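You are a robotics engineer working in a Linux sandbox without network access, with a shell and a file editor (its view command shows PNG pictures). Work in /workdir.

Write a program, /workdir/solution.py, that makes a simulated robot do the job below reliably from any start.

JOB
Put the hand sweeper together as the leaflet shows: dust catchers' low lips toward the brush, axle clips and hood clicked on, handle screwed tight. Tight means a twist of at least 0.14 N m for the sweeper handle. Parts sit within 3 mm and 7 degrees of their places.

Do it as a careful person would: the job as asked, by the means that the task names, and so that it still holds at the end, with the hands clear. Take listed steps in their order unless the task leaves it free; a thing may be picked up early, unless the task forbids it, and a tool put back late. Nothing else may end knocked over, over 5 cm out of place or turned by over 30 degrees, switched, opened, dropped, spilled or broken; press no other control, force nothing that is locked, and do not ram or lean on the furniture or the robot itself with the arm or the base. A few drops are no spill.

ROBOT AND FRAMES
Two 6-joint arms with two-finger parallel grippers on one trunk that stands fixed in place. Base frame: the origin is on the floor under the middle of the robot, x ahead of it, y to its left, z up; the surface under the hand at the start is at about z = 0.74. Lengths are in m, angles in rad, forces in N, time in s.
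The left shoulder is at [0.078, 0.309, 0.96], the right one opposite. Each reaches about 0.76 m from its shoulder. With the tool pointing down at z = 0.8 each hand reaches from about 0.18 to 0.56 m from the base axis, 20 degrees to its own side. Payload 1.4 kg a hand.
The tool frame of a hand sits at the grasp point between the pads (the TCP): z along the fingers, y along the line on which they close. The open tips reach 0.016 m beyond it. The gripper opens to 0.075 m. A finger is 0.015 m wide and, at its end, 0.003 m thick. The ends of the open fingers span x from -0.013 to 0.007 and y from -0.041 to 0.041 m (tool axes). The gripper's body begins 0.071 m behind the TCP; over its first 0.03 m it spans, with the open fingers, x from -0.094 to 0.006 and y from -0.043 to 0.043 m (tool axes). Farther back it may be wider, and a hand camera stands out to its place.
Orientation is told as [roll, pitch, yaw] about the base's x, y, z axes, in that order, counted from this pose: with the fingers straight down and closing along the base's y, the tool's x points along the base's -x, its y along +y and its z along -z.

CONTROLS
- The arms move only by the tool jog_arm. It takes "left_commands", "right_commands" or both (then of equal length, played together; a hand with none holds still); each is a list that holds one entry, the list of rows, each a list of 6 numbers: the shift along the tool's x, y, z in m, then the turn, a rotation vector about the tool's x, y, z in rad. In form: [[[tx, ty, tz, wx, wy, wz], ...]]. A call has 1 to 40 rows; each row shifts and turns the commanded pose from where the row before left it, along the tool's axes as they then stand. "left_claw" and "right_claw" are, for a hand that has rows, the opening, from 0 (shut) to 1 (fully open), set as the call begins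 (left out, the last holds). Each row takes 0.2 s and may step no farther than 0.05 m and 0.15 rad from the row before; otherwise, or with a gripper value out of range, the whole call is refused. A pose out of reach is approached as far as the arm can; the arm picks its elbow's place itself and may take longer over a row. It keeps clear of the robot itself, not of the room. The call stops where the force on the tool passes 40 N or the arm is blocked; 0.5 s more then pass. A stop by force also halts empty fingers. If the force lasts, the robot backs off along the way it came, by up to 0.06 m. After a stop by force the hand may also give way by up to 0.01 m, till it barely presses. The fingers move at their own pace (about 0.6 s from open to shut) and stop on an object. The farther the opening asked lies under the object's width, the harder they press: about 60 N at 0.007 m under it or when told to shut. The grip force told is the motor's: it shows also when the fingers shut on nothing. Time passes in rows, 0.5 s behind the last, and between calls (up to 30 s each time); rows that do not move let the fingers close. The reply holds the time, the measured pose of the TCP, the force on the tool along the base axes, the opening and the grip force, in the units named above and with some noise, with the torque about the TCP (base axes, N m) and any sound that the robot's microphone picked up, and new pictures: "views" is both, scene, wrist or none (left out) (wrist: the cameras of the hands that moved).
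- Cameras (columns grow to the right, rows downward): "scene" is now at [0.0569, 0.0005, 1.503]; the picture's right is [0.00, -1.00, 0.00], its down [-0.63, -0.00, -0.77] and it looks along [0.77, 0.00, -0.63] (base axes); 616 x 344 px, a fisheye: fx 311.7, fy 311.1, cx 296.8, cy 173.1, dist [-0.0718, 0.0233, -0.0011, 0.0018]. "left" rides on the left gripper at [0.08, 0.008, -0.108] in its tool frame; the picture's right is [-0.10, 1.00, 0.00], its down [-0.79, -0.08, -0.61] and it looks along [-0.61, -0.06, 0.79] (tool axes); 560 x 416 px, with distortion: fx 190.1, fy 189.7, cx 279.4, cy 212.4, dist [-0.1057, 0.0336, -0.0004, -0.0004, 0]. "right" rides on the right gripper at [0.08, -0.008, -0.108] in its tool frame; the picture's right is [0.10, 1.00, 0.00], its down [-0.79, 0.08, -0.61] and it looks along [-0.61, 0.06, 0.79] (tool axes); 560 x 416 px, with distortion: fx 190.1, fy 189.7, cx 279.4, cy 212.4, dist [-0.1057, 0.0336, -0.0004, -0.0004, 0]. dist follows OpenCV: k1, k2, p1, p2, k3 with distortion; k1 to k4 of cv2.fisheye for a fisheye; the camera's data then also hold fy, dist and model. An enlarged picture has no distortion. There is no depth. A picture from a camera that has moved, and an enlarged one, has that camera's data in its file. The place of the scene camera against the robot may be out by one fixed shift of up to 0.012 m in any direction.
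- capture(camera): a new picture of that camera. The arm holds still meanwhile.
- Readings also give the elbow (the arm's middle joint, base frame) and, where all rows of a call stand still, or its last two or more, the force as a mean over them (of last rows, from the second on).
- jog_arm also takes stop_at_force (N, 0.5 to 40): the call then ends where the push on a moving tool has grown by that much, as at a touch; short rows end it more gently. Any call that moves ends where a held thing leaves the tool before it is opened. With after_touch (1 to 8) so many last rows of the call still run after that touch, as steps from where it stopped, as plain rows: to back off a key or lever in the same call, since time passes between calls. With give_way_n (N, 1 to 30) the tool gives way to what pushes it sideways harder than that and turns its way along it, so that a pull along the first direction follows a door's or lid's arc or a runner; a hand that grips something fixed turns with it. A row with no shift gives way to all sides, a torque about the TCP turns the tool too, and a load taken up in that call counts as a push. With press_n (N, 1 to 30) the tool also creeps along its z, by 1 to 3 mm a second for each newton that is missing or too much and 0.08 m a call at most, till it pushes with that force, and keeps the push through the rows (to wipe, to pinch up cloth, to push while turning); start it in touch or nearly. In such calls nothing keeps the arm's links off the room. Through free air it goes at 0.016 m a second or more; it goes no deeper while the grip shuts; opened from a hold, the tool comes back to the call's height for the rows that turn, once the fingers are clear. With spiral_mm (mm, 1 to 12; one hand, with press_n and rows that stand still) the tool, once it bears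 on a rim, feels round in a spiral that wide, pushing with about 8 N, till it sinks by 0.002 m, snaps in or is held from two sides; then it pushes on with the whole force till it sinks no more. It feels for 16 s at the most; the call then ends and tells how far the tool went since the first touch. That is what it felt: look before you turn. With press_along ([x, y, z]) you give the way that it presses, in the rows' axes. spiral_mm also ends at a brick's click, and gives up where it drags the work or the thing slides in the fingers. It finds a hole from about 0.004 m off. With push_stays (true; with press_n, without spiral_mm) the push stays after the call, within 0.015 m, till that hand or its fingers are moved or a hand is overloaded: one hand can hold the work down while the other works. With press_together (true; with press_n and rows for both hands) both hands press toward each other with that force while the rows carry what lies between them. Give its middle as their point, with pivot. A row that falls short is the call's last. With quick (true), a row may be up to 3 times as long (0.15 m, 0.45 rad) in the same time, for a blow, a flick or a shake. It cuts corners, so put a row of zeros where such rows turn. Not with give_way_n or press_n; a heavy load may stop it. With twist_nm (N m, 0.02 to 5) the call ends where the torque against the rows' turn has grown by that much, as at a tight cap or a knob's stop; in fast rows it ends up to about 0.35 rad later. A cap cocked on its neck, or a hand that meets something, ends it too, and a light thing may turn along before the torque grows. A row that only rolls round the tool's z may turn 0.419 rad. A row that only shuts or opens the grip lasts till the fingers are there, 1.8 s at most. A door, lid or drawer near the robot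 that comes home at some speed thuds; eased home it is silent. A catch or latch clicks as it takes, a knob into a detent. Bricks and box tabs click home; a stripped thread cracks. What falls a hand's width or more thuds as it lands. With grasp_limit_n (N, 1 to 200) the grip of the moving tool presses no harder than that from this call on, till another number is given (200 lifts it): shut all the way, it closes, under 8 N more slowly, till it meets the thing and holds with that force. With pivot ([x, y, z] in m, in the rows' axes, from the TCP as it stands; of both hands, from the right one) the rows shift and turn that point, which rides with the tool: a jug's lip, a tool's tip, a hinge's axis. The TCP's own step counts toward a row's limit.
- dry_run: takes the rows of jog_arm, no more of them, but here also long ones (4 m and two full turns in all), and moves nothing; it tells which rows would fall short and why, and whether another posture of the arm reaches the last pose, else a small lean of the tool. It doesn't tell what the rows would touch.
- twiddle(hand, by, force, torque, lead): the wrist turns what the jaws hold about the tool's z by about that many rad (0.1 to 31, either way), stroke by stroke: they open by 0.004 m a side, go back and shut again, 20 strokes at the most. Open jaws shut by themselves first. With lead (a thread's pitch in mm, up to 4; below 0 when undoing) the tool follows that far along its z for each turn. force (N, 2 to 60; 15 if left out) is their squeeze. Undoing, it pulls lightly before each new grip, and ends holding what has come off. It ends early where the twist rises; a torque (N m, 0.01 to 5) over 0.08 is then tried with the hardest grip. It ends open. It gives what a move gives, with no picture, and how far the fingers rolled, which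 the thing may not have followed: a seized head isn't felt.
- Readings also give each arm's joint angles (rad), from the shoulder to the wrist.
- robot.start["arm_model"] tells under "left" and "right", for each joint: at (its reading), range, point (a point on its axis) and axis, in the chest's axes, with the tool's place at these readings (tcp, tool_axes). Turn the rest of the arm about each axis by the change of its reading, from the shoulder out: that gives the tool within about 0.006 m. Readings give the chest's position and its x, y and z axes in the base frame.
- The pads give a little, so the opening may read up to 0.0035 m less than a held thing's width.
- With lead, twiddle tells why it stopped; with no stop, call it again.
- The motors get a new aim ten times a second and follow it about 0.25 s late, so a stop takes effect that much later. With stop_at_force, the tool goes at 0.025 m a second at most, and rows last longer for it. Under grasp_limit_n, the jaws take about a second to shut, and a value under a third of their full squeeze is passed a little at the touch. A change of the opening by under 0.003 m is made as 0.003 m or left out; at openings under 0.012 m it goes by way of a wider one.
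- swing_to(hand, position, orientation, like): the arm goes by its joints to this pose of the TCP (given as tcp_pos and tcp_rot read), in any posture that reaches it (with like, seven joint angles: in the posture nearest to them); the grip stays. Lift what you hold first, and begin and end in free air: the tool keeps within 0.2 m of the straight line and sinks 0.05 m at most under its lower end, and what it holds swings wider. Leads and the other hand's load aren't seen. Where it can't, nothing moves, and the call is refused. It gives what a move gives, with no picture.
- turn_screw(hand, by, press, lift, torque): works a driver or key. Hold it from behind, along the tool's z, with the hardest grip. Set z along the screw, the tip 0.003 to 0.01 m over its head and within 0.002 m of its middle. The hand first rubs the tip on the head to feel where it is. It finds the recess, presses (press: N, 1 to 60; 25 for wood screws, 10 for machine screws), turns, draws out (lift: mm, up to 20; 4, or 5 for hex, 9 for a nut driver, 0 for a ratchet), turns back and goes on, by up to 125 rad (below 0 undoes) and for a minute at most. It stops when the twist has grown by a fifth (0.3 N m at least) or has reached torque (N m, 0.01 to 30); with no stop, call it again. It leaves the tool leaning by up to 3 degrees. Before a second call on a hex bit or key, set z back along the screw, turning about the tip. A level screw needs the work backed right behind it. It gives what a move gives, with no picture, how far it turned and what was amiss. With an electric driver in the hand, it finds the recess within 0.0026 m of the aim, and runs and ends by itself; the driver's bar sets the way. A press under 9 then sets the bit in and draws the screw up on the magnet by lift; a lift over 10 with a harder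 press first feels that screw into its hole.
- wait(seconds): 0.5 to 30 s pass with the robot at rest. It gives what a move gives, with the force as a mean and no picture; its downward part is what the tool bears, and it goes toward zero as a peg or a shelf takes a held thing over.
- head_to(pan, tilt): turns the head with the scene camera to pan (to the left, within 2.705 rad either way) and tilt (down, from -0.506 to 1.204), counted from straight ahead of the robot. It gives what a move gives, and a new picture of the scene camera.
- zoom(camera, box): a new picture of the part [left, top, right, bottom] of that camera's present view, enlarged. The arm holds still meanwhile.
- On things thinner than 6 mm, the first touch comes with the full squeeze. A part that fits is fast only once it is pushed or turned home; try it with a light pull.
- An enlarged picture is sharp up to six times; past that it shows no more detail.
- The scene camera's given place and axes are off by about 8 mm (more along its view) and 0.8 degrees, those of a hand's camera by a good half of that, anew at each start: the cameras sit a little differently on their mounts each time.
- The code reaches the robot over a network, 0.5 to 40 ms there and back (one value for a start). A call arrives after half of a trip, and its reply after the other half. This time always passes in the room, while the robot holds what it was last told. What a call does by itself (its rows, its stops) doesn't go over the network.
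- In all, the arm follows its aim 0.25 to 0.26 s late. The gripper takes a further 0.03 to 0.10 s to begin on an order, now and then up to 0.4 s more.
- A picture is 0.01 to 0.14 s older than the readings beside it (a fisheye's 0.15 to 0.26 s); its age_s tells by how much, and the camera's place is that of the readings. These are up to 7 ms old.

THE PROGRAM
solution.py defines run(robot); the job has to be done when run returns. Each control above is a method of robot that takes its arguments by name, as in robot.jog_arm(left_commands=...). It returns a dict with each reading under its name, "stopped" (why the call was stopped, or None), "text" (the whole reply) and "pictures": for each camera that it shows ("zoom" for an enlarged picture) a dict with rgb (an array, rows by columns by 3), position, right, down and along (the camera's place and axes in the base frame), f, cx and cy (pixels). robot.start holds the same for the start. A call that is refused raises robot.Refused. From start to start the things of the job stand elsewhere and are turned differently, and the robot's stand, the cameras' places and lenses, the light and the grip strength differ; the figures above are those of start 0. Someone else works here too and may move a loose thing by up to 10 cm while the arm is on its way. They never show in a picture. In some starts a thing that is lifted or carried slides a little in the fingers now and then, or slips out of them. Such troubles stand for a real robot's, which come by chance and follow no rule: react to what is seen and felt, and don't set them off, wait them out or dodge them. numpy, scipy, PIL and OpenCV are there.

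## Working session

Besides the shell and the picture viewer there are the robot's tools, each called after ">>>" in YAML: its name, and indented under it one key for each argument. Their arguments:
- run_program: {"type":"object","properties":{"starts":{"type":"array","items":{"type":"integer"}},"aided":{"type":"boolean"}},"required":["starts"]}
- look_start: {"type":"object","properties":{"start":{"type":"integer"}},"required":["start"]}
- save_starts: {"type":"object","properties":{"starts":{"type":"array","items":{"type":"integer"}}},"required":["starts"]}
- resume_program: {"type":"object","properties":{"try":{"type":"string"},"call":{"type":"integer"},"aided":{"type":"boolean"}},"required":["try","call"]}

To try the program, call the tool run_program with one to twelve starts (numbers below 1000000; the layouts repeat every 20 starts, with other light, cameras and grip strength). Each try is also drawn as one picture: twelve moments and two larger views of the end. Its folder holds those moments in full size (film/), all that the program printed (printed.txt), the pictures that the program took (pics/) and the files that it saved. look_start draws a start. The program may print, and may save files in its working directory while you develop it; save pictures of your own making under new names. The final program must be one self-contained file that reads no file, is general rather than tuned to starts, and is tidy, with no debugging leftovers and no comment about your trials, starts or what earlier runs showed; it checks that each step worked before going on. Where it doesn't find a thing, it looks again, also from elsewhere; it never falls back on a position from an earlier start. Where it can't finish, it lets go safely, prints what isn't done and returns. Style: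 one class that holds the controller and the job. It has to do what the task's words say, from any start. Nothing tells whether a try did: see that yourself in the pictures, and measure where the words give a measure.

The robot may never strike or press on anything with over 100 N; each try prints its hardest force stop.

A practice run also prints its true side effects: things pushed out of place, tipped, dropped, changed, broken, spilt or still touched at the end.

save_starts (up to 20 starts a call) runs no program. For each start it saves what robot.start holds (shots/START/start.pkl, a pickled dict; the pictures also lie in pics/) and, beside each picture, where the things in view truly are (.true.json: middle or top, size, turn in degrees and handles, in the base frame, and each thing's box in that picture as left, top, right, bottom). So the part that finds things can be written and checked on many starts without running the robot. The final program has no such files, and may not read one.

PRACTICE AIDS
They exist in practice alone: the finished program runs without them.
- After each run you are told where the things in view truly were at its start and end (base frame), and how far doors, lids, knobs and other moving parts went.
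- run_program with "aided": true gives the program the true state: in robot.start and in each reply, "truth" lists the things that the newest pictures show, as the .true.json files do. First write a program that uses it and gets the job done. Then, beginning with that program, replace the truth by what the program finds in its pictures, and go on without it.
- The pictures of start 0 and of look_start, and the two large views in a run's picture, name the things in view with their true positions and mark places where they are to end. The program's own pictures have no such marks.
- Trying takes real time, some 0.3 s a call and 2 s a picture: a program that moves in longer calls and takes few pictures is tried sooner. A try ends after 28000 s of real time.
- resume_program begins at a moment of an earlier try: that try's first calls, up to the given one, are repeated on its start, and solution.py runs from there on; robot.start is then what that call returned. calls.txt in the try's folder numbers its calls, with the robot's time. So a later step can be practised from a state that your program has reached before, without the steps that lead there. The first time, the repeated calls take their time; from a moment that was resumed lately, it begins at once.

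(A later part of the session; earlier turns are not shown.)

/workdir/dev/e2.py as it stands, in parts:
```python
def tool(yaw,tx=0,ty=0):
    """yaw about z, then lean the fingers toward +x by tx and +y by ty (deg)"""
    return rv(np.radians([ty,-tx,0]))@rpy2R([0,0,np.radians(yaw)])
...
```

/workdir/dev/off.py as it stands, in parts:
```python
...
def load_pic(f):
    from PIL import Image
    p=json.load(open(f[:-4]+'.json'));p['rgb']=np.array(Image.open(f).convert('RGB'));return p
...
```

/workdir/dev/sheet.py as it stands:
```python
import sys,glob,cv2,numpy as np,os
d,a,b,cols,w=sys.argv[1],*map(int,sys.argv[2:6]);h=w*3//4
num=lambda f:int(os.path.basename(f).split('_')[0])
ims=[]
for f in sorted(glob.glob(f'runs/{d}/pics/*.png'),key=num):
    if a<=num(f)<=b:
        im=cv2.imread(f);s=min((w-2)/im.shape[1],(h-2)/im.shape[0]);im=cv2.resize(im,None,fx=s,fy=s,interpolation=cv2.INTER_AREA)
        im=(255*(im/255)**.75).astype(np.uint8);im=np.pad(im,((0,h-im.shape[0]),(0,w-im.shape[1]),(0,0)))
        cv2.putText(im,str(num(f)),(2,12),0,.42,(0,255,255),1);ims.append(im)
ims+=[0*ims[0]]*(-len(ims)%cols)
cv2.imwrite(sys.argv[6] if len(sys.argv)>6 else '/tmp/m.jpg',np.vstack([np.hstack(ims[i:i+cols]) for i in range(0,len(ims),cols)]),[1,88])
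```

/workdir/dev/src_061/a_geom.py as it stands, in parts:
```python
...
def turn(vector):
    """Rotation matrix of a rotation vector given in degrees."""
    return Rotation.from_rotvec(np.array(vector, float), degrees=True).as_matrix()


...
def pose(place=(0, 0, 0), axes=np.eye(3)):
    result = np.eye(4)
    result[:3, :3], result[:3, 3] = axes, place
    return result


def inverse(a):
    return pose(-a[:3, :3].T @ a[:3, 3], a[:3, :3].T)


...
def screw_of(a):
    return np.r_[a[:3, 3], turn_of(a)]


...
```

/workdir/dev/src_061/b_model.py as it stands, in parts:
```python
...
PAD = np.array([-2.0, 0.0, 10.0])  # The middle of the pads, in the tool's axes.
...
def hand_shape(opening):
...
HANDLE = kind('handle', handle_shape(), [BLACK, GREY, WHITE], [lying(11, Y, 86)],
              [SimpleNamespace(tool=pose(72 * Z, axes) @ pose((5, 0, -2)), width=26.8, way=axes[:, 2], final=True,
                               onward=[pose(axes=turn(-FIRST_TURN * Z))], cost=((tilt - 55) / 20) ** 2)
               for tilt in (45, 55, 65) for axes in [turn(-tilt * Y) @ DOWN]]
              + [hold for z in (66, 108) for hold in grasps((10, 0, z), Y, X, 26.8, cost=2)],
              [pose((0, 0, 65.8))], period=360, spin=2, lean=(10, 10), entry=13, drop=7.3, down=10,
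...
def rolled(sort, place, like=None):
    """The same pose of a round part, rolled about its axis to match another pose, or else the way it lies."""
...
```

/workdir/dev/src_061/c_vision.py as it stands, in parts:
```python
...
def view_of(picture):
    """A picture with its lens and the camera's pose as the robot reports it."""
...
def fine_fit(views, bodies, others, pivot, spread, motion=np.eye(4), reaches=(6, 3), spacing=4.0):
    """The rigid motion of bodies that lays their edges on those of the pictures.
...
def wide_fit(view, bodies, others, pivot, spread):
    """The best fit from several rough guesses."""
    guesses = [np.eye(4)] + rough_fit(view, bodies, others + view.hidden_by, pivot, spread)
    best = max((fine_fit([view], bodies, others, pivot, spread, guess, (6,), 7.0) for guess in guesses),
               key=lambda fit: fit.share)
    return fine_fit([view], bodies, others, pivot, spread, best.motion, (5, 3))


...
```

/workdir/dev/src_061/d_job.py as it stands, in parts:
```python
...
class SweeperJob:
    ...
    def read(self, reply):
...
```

View /tmp/m.jpg

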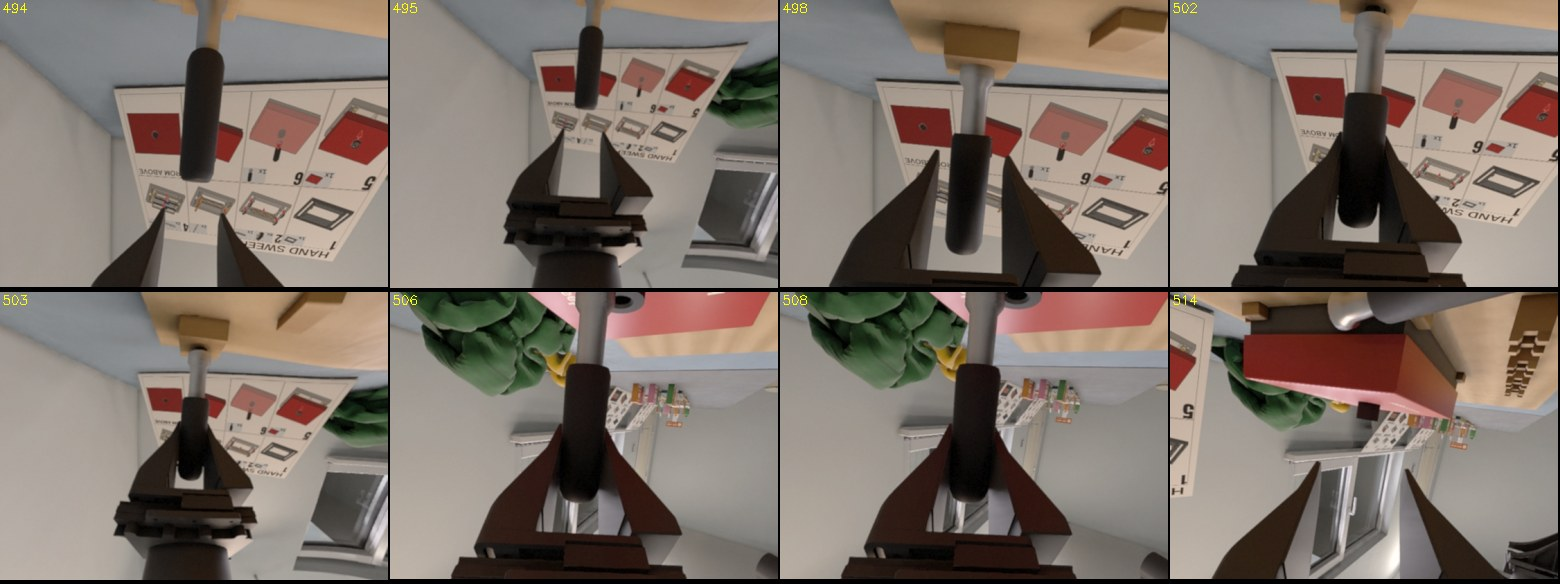

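```bash
cd /workdir; cat > dev/slide.py <<'EOF'
exec(open('/workdir/dev/off.py').read())
R='runs/062_start1118/pics/'
print([f for f in sorted(os.listdir(R)) if f.endswith('png')][:12])
st=view_of(load_pic(R+'000_right.png'))
fv=view_of(load_pic(sorted(glob.glob(R+'01*_zoom.png'))[0])) if 0 else None
def cam_tool(v,op,m0):
    v.pose=m0;f=wide_fit(v,[(hand_shape(op),pose())],[],m0,[4,4,8,.3,.3,.3]);return inverse(f.motion)@m0,f
m0=pose((80,-8,-108),Rotation.from_matrix(np.array([[0.10,1,0],[-.79,.08,-.61],[-.61,.06,.79]]).T).as_matrix())
whole=view_of(load_pic(R+'503_right.png'));print(whole.told[:3,3])
m,f=cam_tool(whole,26.2,m0);print('mount',f.share,f.count,screw_of(inverse(m0)@m))
tool503=whole.told@inverse(m0)
def seen(n):
    v=view_of(load_pic(R+n));tool=tool503 if 0 else None
    return v
tilt=np.degrees(np.arccos(-tool503[2,2]));print('tilt',tilt)
hold=min([h for h in HANDLE.holds if h.final],key=lambda h:abs(np.degrees(np.arccos(-h.tool[2,2]))-tilt))
grip=inverse(hold.tool)
rel=None
for n in('502_zoom.png','506_zoom.png','508_zoom.png'):
    v=view_of(load_pic(R+n));pos=v.told[:3,3]
    # the zoom looks along another axis than the lens: find the tool from the fingers
    best=None
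    for a in np.arange(-30,31,3):
      for b in (-6,-3,0,3,6):
        g=m@pose(axes=turn(a*X)@turn(b*Y));v.pose=g
        fit=fine_fit([v],[(hand_shape(26.2),pose())],[],g,[.1,.1,.1,2,2,1],reaches=(10,4))
        if best is None or fit.share*fit.count>best[0]:best=(fit.share*fit.count,inverse(fit.motion)@g,fit.share,fit.count)
    v.pose=best[1];v.hidden_by=[(hand_shape(26.2),pose())];print(n,'fingers',best[2:])
    for sunk in(0,15,30):
      for wide in(.5,1,2,4):
        sp=np.minimum(wide*np.array([1.5,.6,1.5,1,3,1]),[9,1,9,1.5,20,1.5]);g=grip@pose(-sunk*Z)
        fit=wide_fit(v,[(HANDLE.form,g)],[],pose(PAD),sp);d=inverse(grip)@rolled(HANDLE,fit.motion@g,grip)
        print('  sunk',sunk,'wide',wide,'share %.2f'%fit.share,fit.count,screw_of(d).round(1))
EOF
python3 dev/slide.py 2>&1 | cut -c1-150
```

```text
['000_left.png', '000_right.png', '000_scene.png', '004_scene.png', '005_zoom.png', '006_zoom.png', '009_zoom.png', '011_zoom.png', '014_right.png', '
[ 516.7 -226.2  817.8]
mount 0.7272727272727273 66 [0.5  1.28 3.6  0.02 0.03 0.1 ]
tilt 62.22780123537596
502_zoom.png fingers (np.float64(0.7572815533980582), 103)
  sunk 0 wide 0.5 share 0.12 105 [-0.2  0.2 -0.1  0.1  0.1 -0. ]
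  sunk 0 wide 1 share 0.14 106 [-1.1  0.4 -1.1  0.2  0.6 -0. ]
  sunk 0 wide 2 share 0.17 106 [-0.9 -1.2  2.8 -0.7  0.3  0. ]
  sunk 0 wide 4 share 0.19 113 [-18.1  -0.    6.8   0.   10.3   0. ]
  sunk 15 wide 0.5 share 0.52 118 [ -1.3   0.2 -16.1   0.1   1.1  -0. ]
  sunk 15 wide 1 share 0.84 110 [  1.7   0.4 -20.4   0.3  -3.2  -0. ]
  sunk 15 wide 2 share 0.83 111 [  1.8   0.4 -20.5   0.3  -3.3  -0. ]
  sunk 15 wide 4 share 0.83 111 [  1.8   0.4 -20.5   0.3  -3.3  -0. ]
  sunk 30 wide 0.5 share 0.42 102 [ -0.1   0.3 -30.    0.2   0.   -0. ]
  sunk 30 wide 1 share 0.76 115 [  2.2   0.3 -21.3   0.1  -0.9  -0. ]
  sunk 30 wide 2 share 0.83 110 [  1.9   0.4 -20.5   0.3  -3.3  -0. ]
  sunk 30 wide 4 share 0.81 112 [  1.8   0.4 -20.5   0.3  -3.3  -0. ]
506_zoom.png fingers (np.float64(0.6699029126213593), 103)
  sunk 0 wide 0.5 share 0.05 104 [-0.  -0.1 -0.1 -0.1  0.   0. ]
  sunk 0 wide 1 share 0.17 97 [ 1.2 -3.   0.  -2.1 -0.7  0.2]
  sunk 0 wide 2 share 0.19 98 [-1.3 -3.4  1.1 -2.3  1.   0.1]
  sunk 0 wide 4 share 0.18 87 [-1.  -3.3  1.  -1.8  0.   0.1]
  sunk 15 wide 0.5 share 0.20 119 [ -0.7   0.2 -15.2   0.1   0.4  -0. ]
  sunk 15 wide 1 share 0.26 120 [ -1.6   0.2 -15.7   0.2   0.8  -0. ]
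  sunk 15 wide 2 share 0.29 114 [  1.5   0.6 -16.2   0.5  -2.5  -0. ]
  sunk 15 wide 4 share 0.90 104 [  1.3   0.5 -31.7   0.3  -2.4  -0. ]
  sunk 30 wide 0.5 share 0.73 102 [ -0.8   0.4 -30.1   0.2   0.3  -0. ]
  sunk 30 wide 1 share 0.89 104 [  1.2   0.5 -31.7   0.3  -2.2  -0. ]
  sunk 30 wide 2 share 0.89 104 [  1.2   0.5 -31.7   0.3  -2.3  -0. ]
  sunk 30 wide 4 share 0.89 104 [  1.2   0.5 -31.7   0.3  -2.4  -0. ]
508_zoom.png fingers (np.float64(0.6893203883495146), 103)
  sunk 0 wide 0.5 share 0.08 104 [ 0.2 -0.3  0.2 -0.2 -0.1  0. ]
  sunk 0 wide 1 share 0.16 103 [ 0.6 -2.9 -0.7 -2.  -0.3  0.1]
  sunk 0 wide 2 share 0.22 94 [ 2.2 -3.1 -1.7 -2.1 -2.   0.2]
  sunk 0 wide 4 share 0.20 93 [ 1.3 -3.2 -1.1 -2.1  0.7  0.1]
  sunk 15 wide 0.5 share 0.21 118 [ -0.6   0.2 -15.2   0.1   0.3  -0. ]
  sunk 15 wide 1 share 0.24 118 [ -0.6   0.2 -15.7   0.1  -0.1  -0. ]
  sunk 15 wide 2 share 0.57 110 [ -5.3  -0.  -27.2  -0.2   4.4   0. ]
  sunk 15 wide 4 share 0.89 104 [  1.7   0.5 -31.7   0.3  -2.7  -0. ]
  sunk 30 wide 0.5 share 0.75 102 [ -0.7   0.4 -30.1   0.2   0.2  -0. ]
  sunk 30 wide 1 share 0.89 104 [  1.6   0.5 -31.7   0.3  -2.4  -0. ]
  sunk 30 wide 2 share 0.89 104 [  1.7   0.5 -31.7   0.3  -2.6  -0. ]
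  sunk 30 wide 4 share 0.89 104 [  1.6   0.5 -31.7   0.3  -2.6  -0. ]
```

```bash
cd /workdir; sed -n 325,376p runs/062_start1081/calls.txt | awk '{printf "%s:%s:%s ", $1,$2,substr($4,1,4)}'; python3 dev/sheet.py 062_start1081 335 420 6 230
```

```text
325:608.7:zoom 326:610.4:jog_ 327:611.1:jog_ 328:612.1:jog_ 329:612.1:zoom 330:614.8:jog_ 331:615.5:jog_ 332:616.3:jog_ 333:617.6:jog_ 334:619.3:jog_ 335:619.3:zoom 336:624.8:jog_ 337:624.9:zoom 338:628.4:jog_ 339:628.4:zoom 340:631.3:jog_ 341:632.0:jog_ 342:632.8:jog_ 343:633.9:jog_ 344:635.0:jog_ 345:636.1:jog_ 346:637.3:jog_ 347:638.4:jog_ 348:639.5:jog_ 349:640.2:jog_ 350:641.3:jog_ 351:642.6:jog_ 352:646.9:jog_ 353:647.6:swin 354:653.4:jog_ 355:653.4:zoom 356:656.3:jog_ 357:656.4:zoom 358:659.8:jog_ 359:660.5:jog_ 360:661.6:jog_ 361:662.7:jog_ 362:663.9:jog_ 363:665.0:jog_ 364:666.1:jog_ 365:667.2:jog_ 366:668.0:jog_ 367:668.7:jog_ 368:669.6:jog_ 369:670.8:jog_ 370:672.7:jog_ 371:672.7:zoom 372:675.8:swin 373:678.8:jog_ 374:678.8:zoom 375:681.9:jog_ 376:682.6:jog_ 
```

View /tmp/m.jpg

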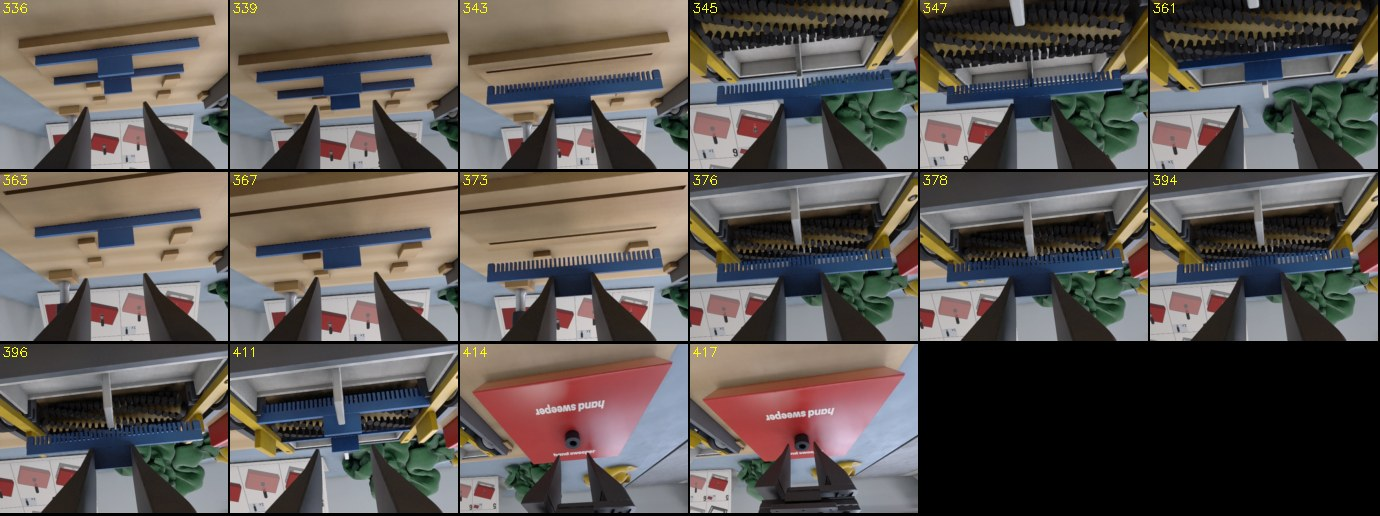

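```bash
cd /workdir; cat > solution.py <<'EOF'
def run(robot):
    print(robot.start['text'][:1500])
    robot.capture(camera='left')
    robot.zoom(camera='left', box=[150., 60., 410., 255.])
    robot.capture(camera='scene')
EOF
```

```text
(no output)
```

>>> resume_program:
  try: "062_start1081"
  call: 350

```text
start 1081: the program ran to its end; ended at 641 s after 3 calls; force stops 1, the hardest at 40 N; side effects: sweeper comb1 is still touched; picture: runs/063_start1081/film.png
truly, at the start (base frame, m): brush roller middle [0.352, -0.117, 0.769], turned 0.0 degrees; sweeper wheel middle [0.362, 0.238, 0.769], turned 0.0 degrees; sweeper wheel middle [0.362, 0.178, 0.769], turned 0.0 degrees; sweeper wheel middle [0.362, 0.118, 0.769], turned 0.0 degrees; sweeper wheel middle [0.362, 0.058, 0.769], turned 0.0 degrees; brush comb middle [0.417, -0.117, 0.769], turned -90.0 degrees; brush comb middle [0.457, -0.117, 0.769], turned -90.0 degrees; dust catcher middle [0.321, 0.41, 0.772], turned -112.0 degrees; dust catcher middle [0.422, 0.423, 0.772], turned -90.0 degrees; axle clip middle [0.507, -0.097, 0.768], turned 0.0 degrees; axle clip middle [0.557, -0.097, 0.768], turned 0.0 degrees; sweeper hood middle [0.544, 0.423, 0.777], turned -90.0 degrees; sweeper handle middle [0.597, -0.217, 0.82], turned -90.0 degrees; sweeper work board middle [0.472, 0.148, 0.756], turned -90.0 degrees; sweeper frame middle [0.512, 0.148, 0.766], turned -90.0 degrees
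truly, at the end (base frame, m): brush roller middle [0.512, 0.148, 0.77], turned 0.0 degrees; sweeper wheel middle [0.548, 0.241, 0.77], turned 0.0 degrees; sweeper wheel middle [0.476, 0.242, 0.77], turned 0.0 degrees; sweeper wheel middle [0.547, 0.053, 0.77], turned 0.0 degrees; sweeper wheel middle [0.476, 0.053, 0.77], turned 0.0 degrees; brush comb middle [0.537, 0.148, 0.783], turned -90.0 degrees; brush comb middle [0.487, 0.148, 0.783], turned -90.0 degrees; dust catcher middle [0.461, 0.148, 0.776], turned -90.0 degrees; dust catcher middle [0.562, 0.148, 0.776], turned 90.0 degrees; axle clip middle [0.512, 0.067, 0.788], turned -90.0 degrees; axle clip middle [0.512, 0.229, 0.788], turned 90.0 degrees; sweeper hood middle [0.544, 0.423, 0.777], turned -90.0 degrees; sweeper handle middle [0.597, -0.217, 0.82], turned -90.0 degrees; sweeper frame middle [0.512, 0.148, 0.766], turned -90.0 degrees; sweeper work board middle [0.472, 0.148, 0.756], turned -90.0 degrees; staff t-shirt middle [0.769, 0.254, 0.786], its own corners (two of the hem, then the upper outer ends) [[0.671, 0.296, 0.742], [0.702, 0.278, 0.741], [0.671, 0.215, 0.771], [0.673, 0.228, 0.744]], the middle of its top edge [0.827, 0.233, 0.819], 12% lying open
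time_s: 641.3
left_tcp_pos: [0.4781, 0.1433, 0.8022]
left_tcp_rot: [0.023, -0.735, -0.003]
left_ft_force: [0.9, -0.8, 0.2]
left_wrist_torque: [0.01, -0.04, 0.0]
left_gripper_width: 0.0312
left_finger_force: 60.1
left_joint angles: [0.442, 0.511, 0.0, 2.079, -0.127, 1.88, 0.335]
left_elbow: [0.1951, 0.236, 1.1901]
right_tcp_pos: [0.2601, -0.3484, 0.9935]
right_tcp_rot: [-0.01, -0.014, -0.012]
right_ft_force: [-0.4, -0.9, 0.7]
right_wrist_torque: [0.01, 0.02, 0.01]
right_gripper_width: 0.0151
right_finger_force: 0.1
right_joint angles: [-0.192, -0.101, 0.0, 1.866, 1.361, 1.578, -0.18]
right_elbow: [0.053, -0.2991, 1.223]
left joints allow a turn about the tool's z of: [2.443, -1.745]
chest position: [0.0001, -0.0001, 0.9599]
chest axes: [[1.0, 0.0, 0.0], [0.0, 1.0, 0.0], [0.0, 0.0, 1.0]]
head pan, tilt: [0.25, 1.0]
stops so far: 1, the hardest at 40 N
stopped in row 1 (left hand): the force on the tool passed its limit at 40 N (the readings are from after the stop); the commanded pose is now the measured one
```

```bash
cd /workdir; cp dev/final_061.py solution.py; ls runs | tail -2; ls runs/063*/pics
```

```text
062_start1118
063_start1081
392_left.json
392_left.png
393_zoom.json
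393_zoom.png
394_scene.json
394_scene.png
```

```bash
cd /workdir; md5sum solution.py dev/final_061.py runs/062_start1118/solution.py runs/061_start1080/solution.py; for d in runs/062_start1081 runs/062_start1118 runs/061_start1080; do stat -c '%y %n' $d/pics/000_left.png $d/film.png; done
```

```text
13688ed42bc4f4b61d2c3d31df3a9c0b  solution.py
13688ed42bc4f4b61d2c3d31df3a9c0b  dev/final_061.py
13688ed42bc4f4b61d2c3d31df3a9c0b  runs/062_start1118/solution.py
13688ed42bc4f4b61d2c3d31df3a9c0b  runs/061_start1080/solution.py
1970-01-01 00:00:00.000000000 +0000 runs/062_start1081/pics/000_left.png
1970-01-01 00:00:00.000000000 +0000 runs/062_start1081/film.png
1970-01-01 00:00:00.000000000 +0000 runs/062_start1118/pics/000_left.png
1970-01-01 00:00:00.000000000 +0000 runs/062_start1118/film.png
1970-01-01 00:00:00.000000000 +0000 runs/061_start1080/pics/000_left.png
1970-01-01 00:00:00.000000000 +0000 runs/061_start1080/film.png
```

```bash
cd /workdir; for s in 062_start1086 062_start1088 062_start1102 062_start1116; do python3 dev/sheet.py $s 12 560 14 108 /tmp/s_${s#*start}.jpg; done; ls /tmp/s_*
```

```text
/tmp/s_1086.jpg
/tmp/s_1088.jpg
/tmp/s_1102.jpg
/tmp/s_1116.jpg
```

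View /tmp/s_1086.jpg

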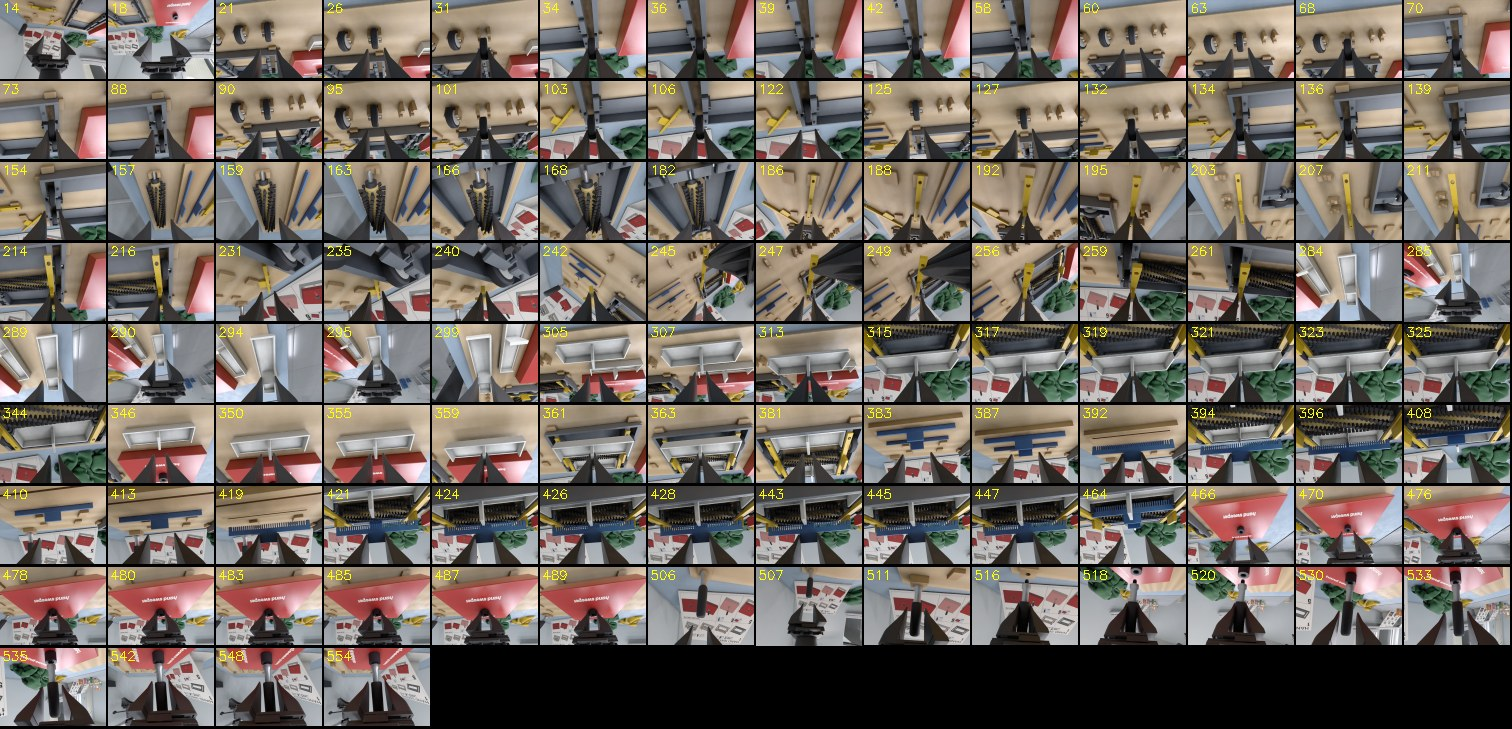

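View /tmp/s_1088.jpg

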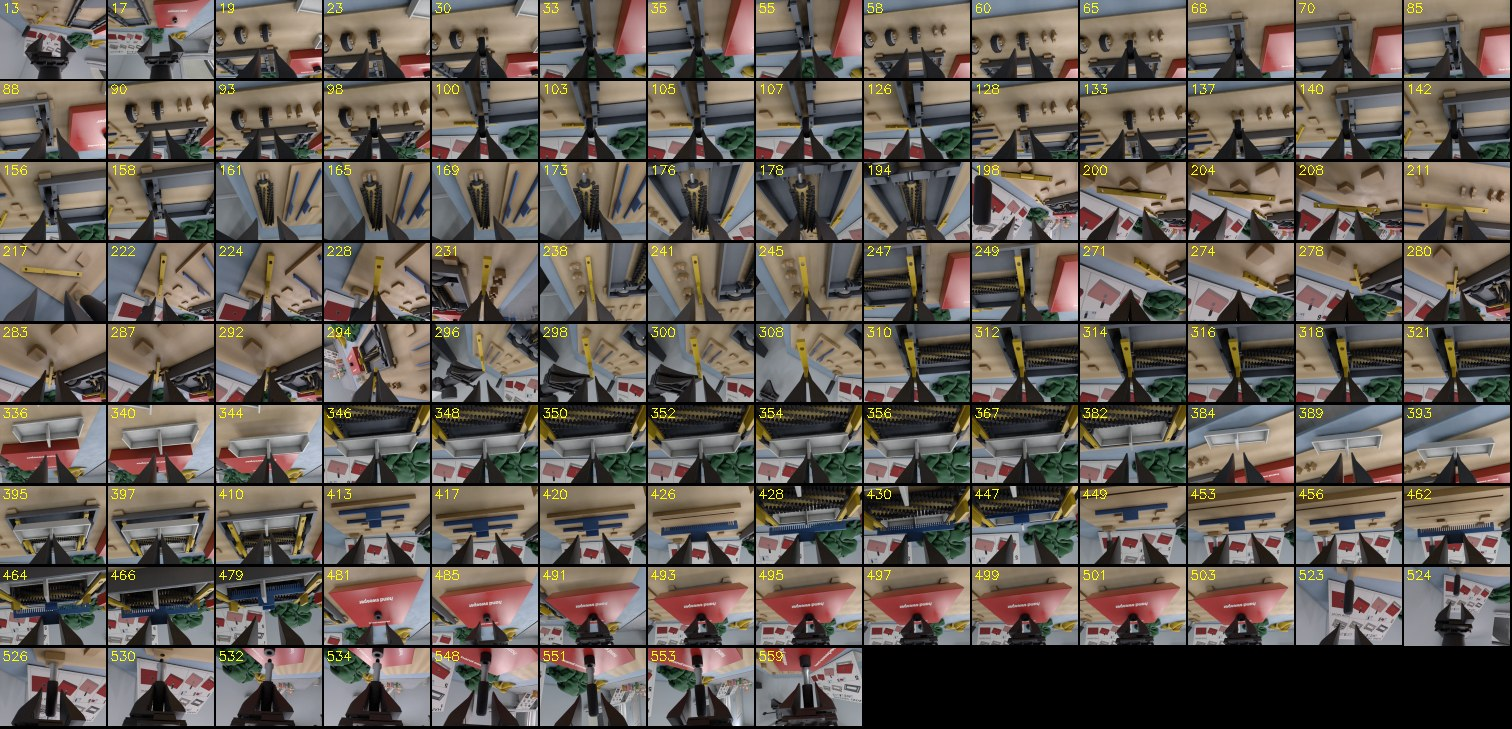

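View /tmp/s_1102.jpg

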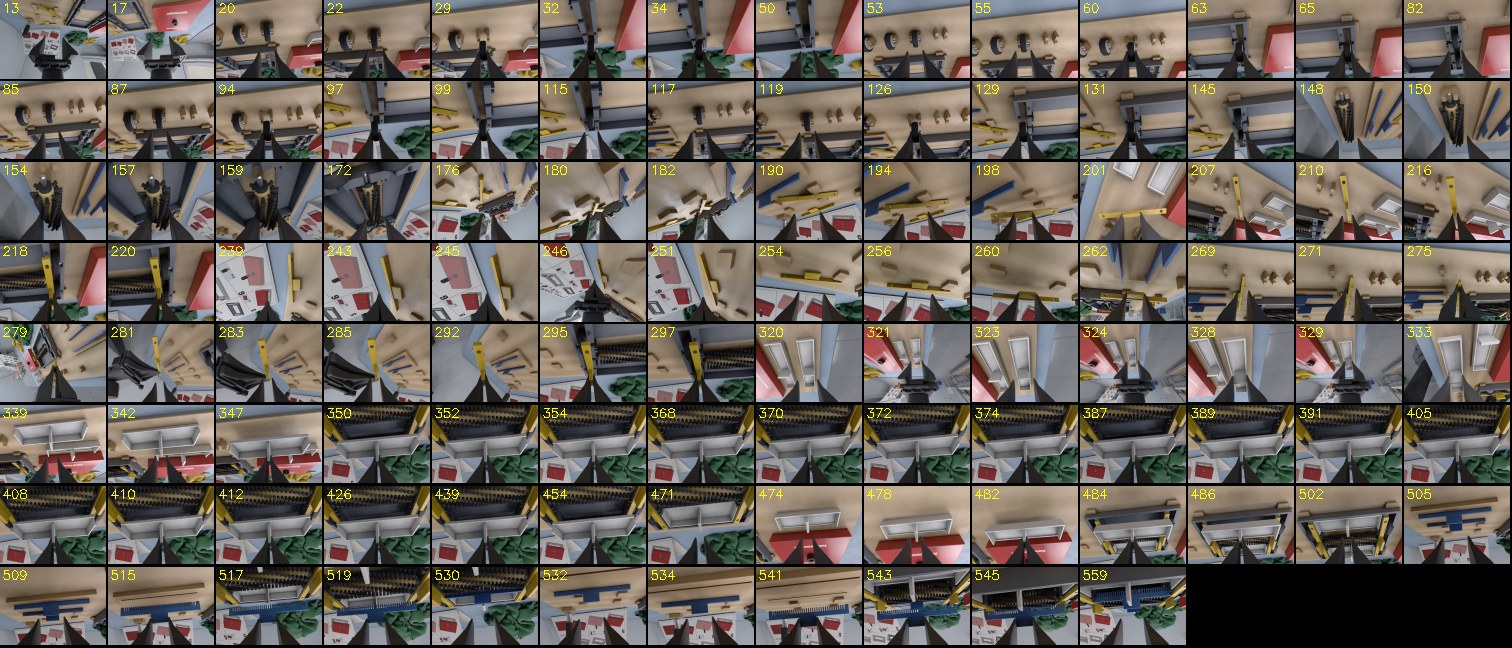

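View /tmp/s_1116.jpg

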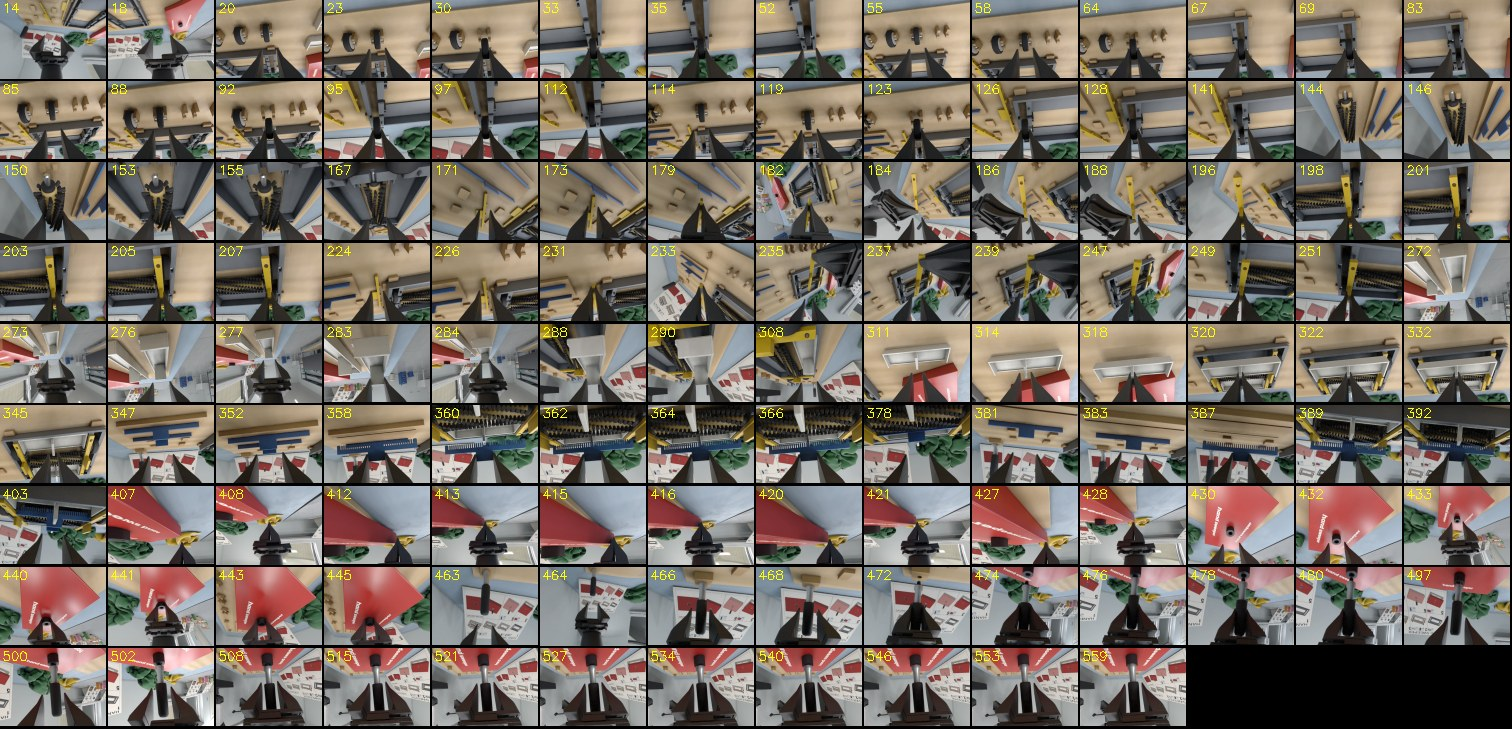

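```bash
cd /workdir; md5sum solution.py runs/062_start1118/solution.py; python3 -c "import ast;ast.parse(open('solution.py').read());print('parses')"; grep -n "open(\|pickle\|truth\|import os\|import sys\|TODO\|imwrite" solution.py; grep -n "^class \|^def run\|print(" solution.py; cat runs/06[12]_*/printed.txt | grep -c "put together"; cat runs/06[12]_*/printed.txt | grep -o "of [0-9.]* N m" | sort | sed -n '1p;$p'
```

```text
13688ed42bc4f4b61d2c3d31df3a9c0b  solution.py
13688ed42bc4f4b61d2c3d31df3a9c0b  runs/062_start1118/solution.py
parses
910:class Setback(Exception):
930:class SweeperJob:
1800:                print(f'The handle is tight with a twist of {twist:.2f} N m.')
1876:            print('The sweeper is put together.')
1879:            print(f"Not done: {', '.join(left)} ({trouble}).")
1886:                print(f'The {arm.side} hand is not clear: {trouble}.')
1889:def run(robot):
24
of 0.29 N m
of 0.68 N m
```

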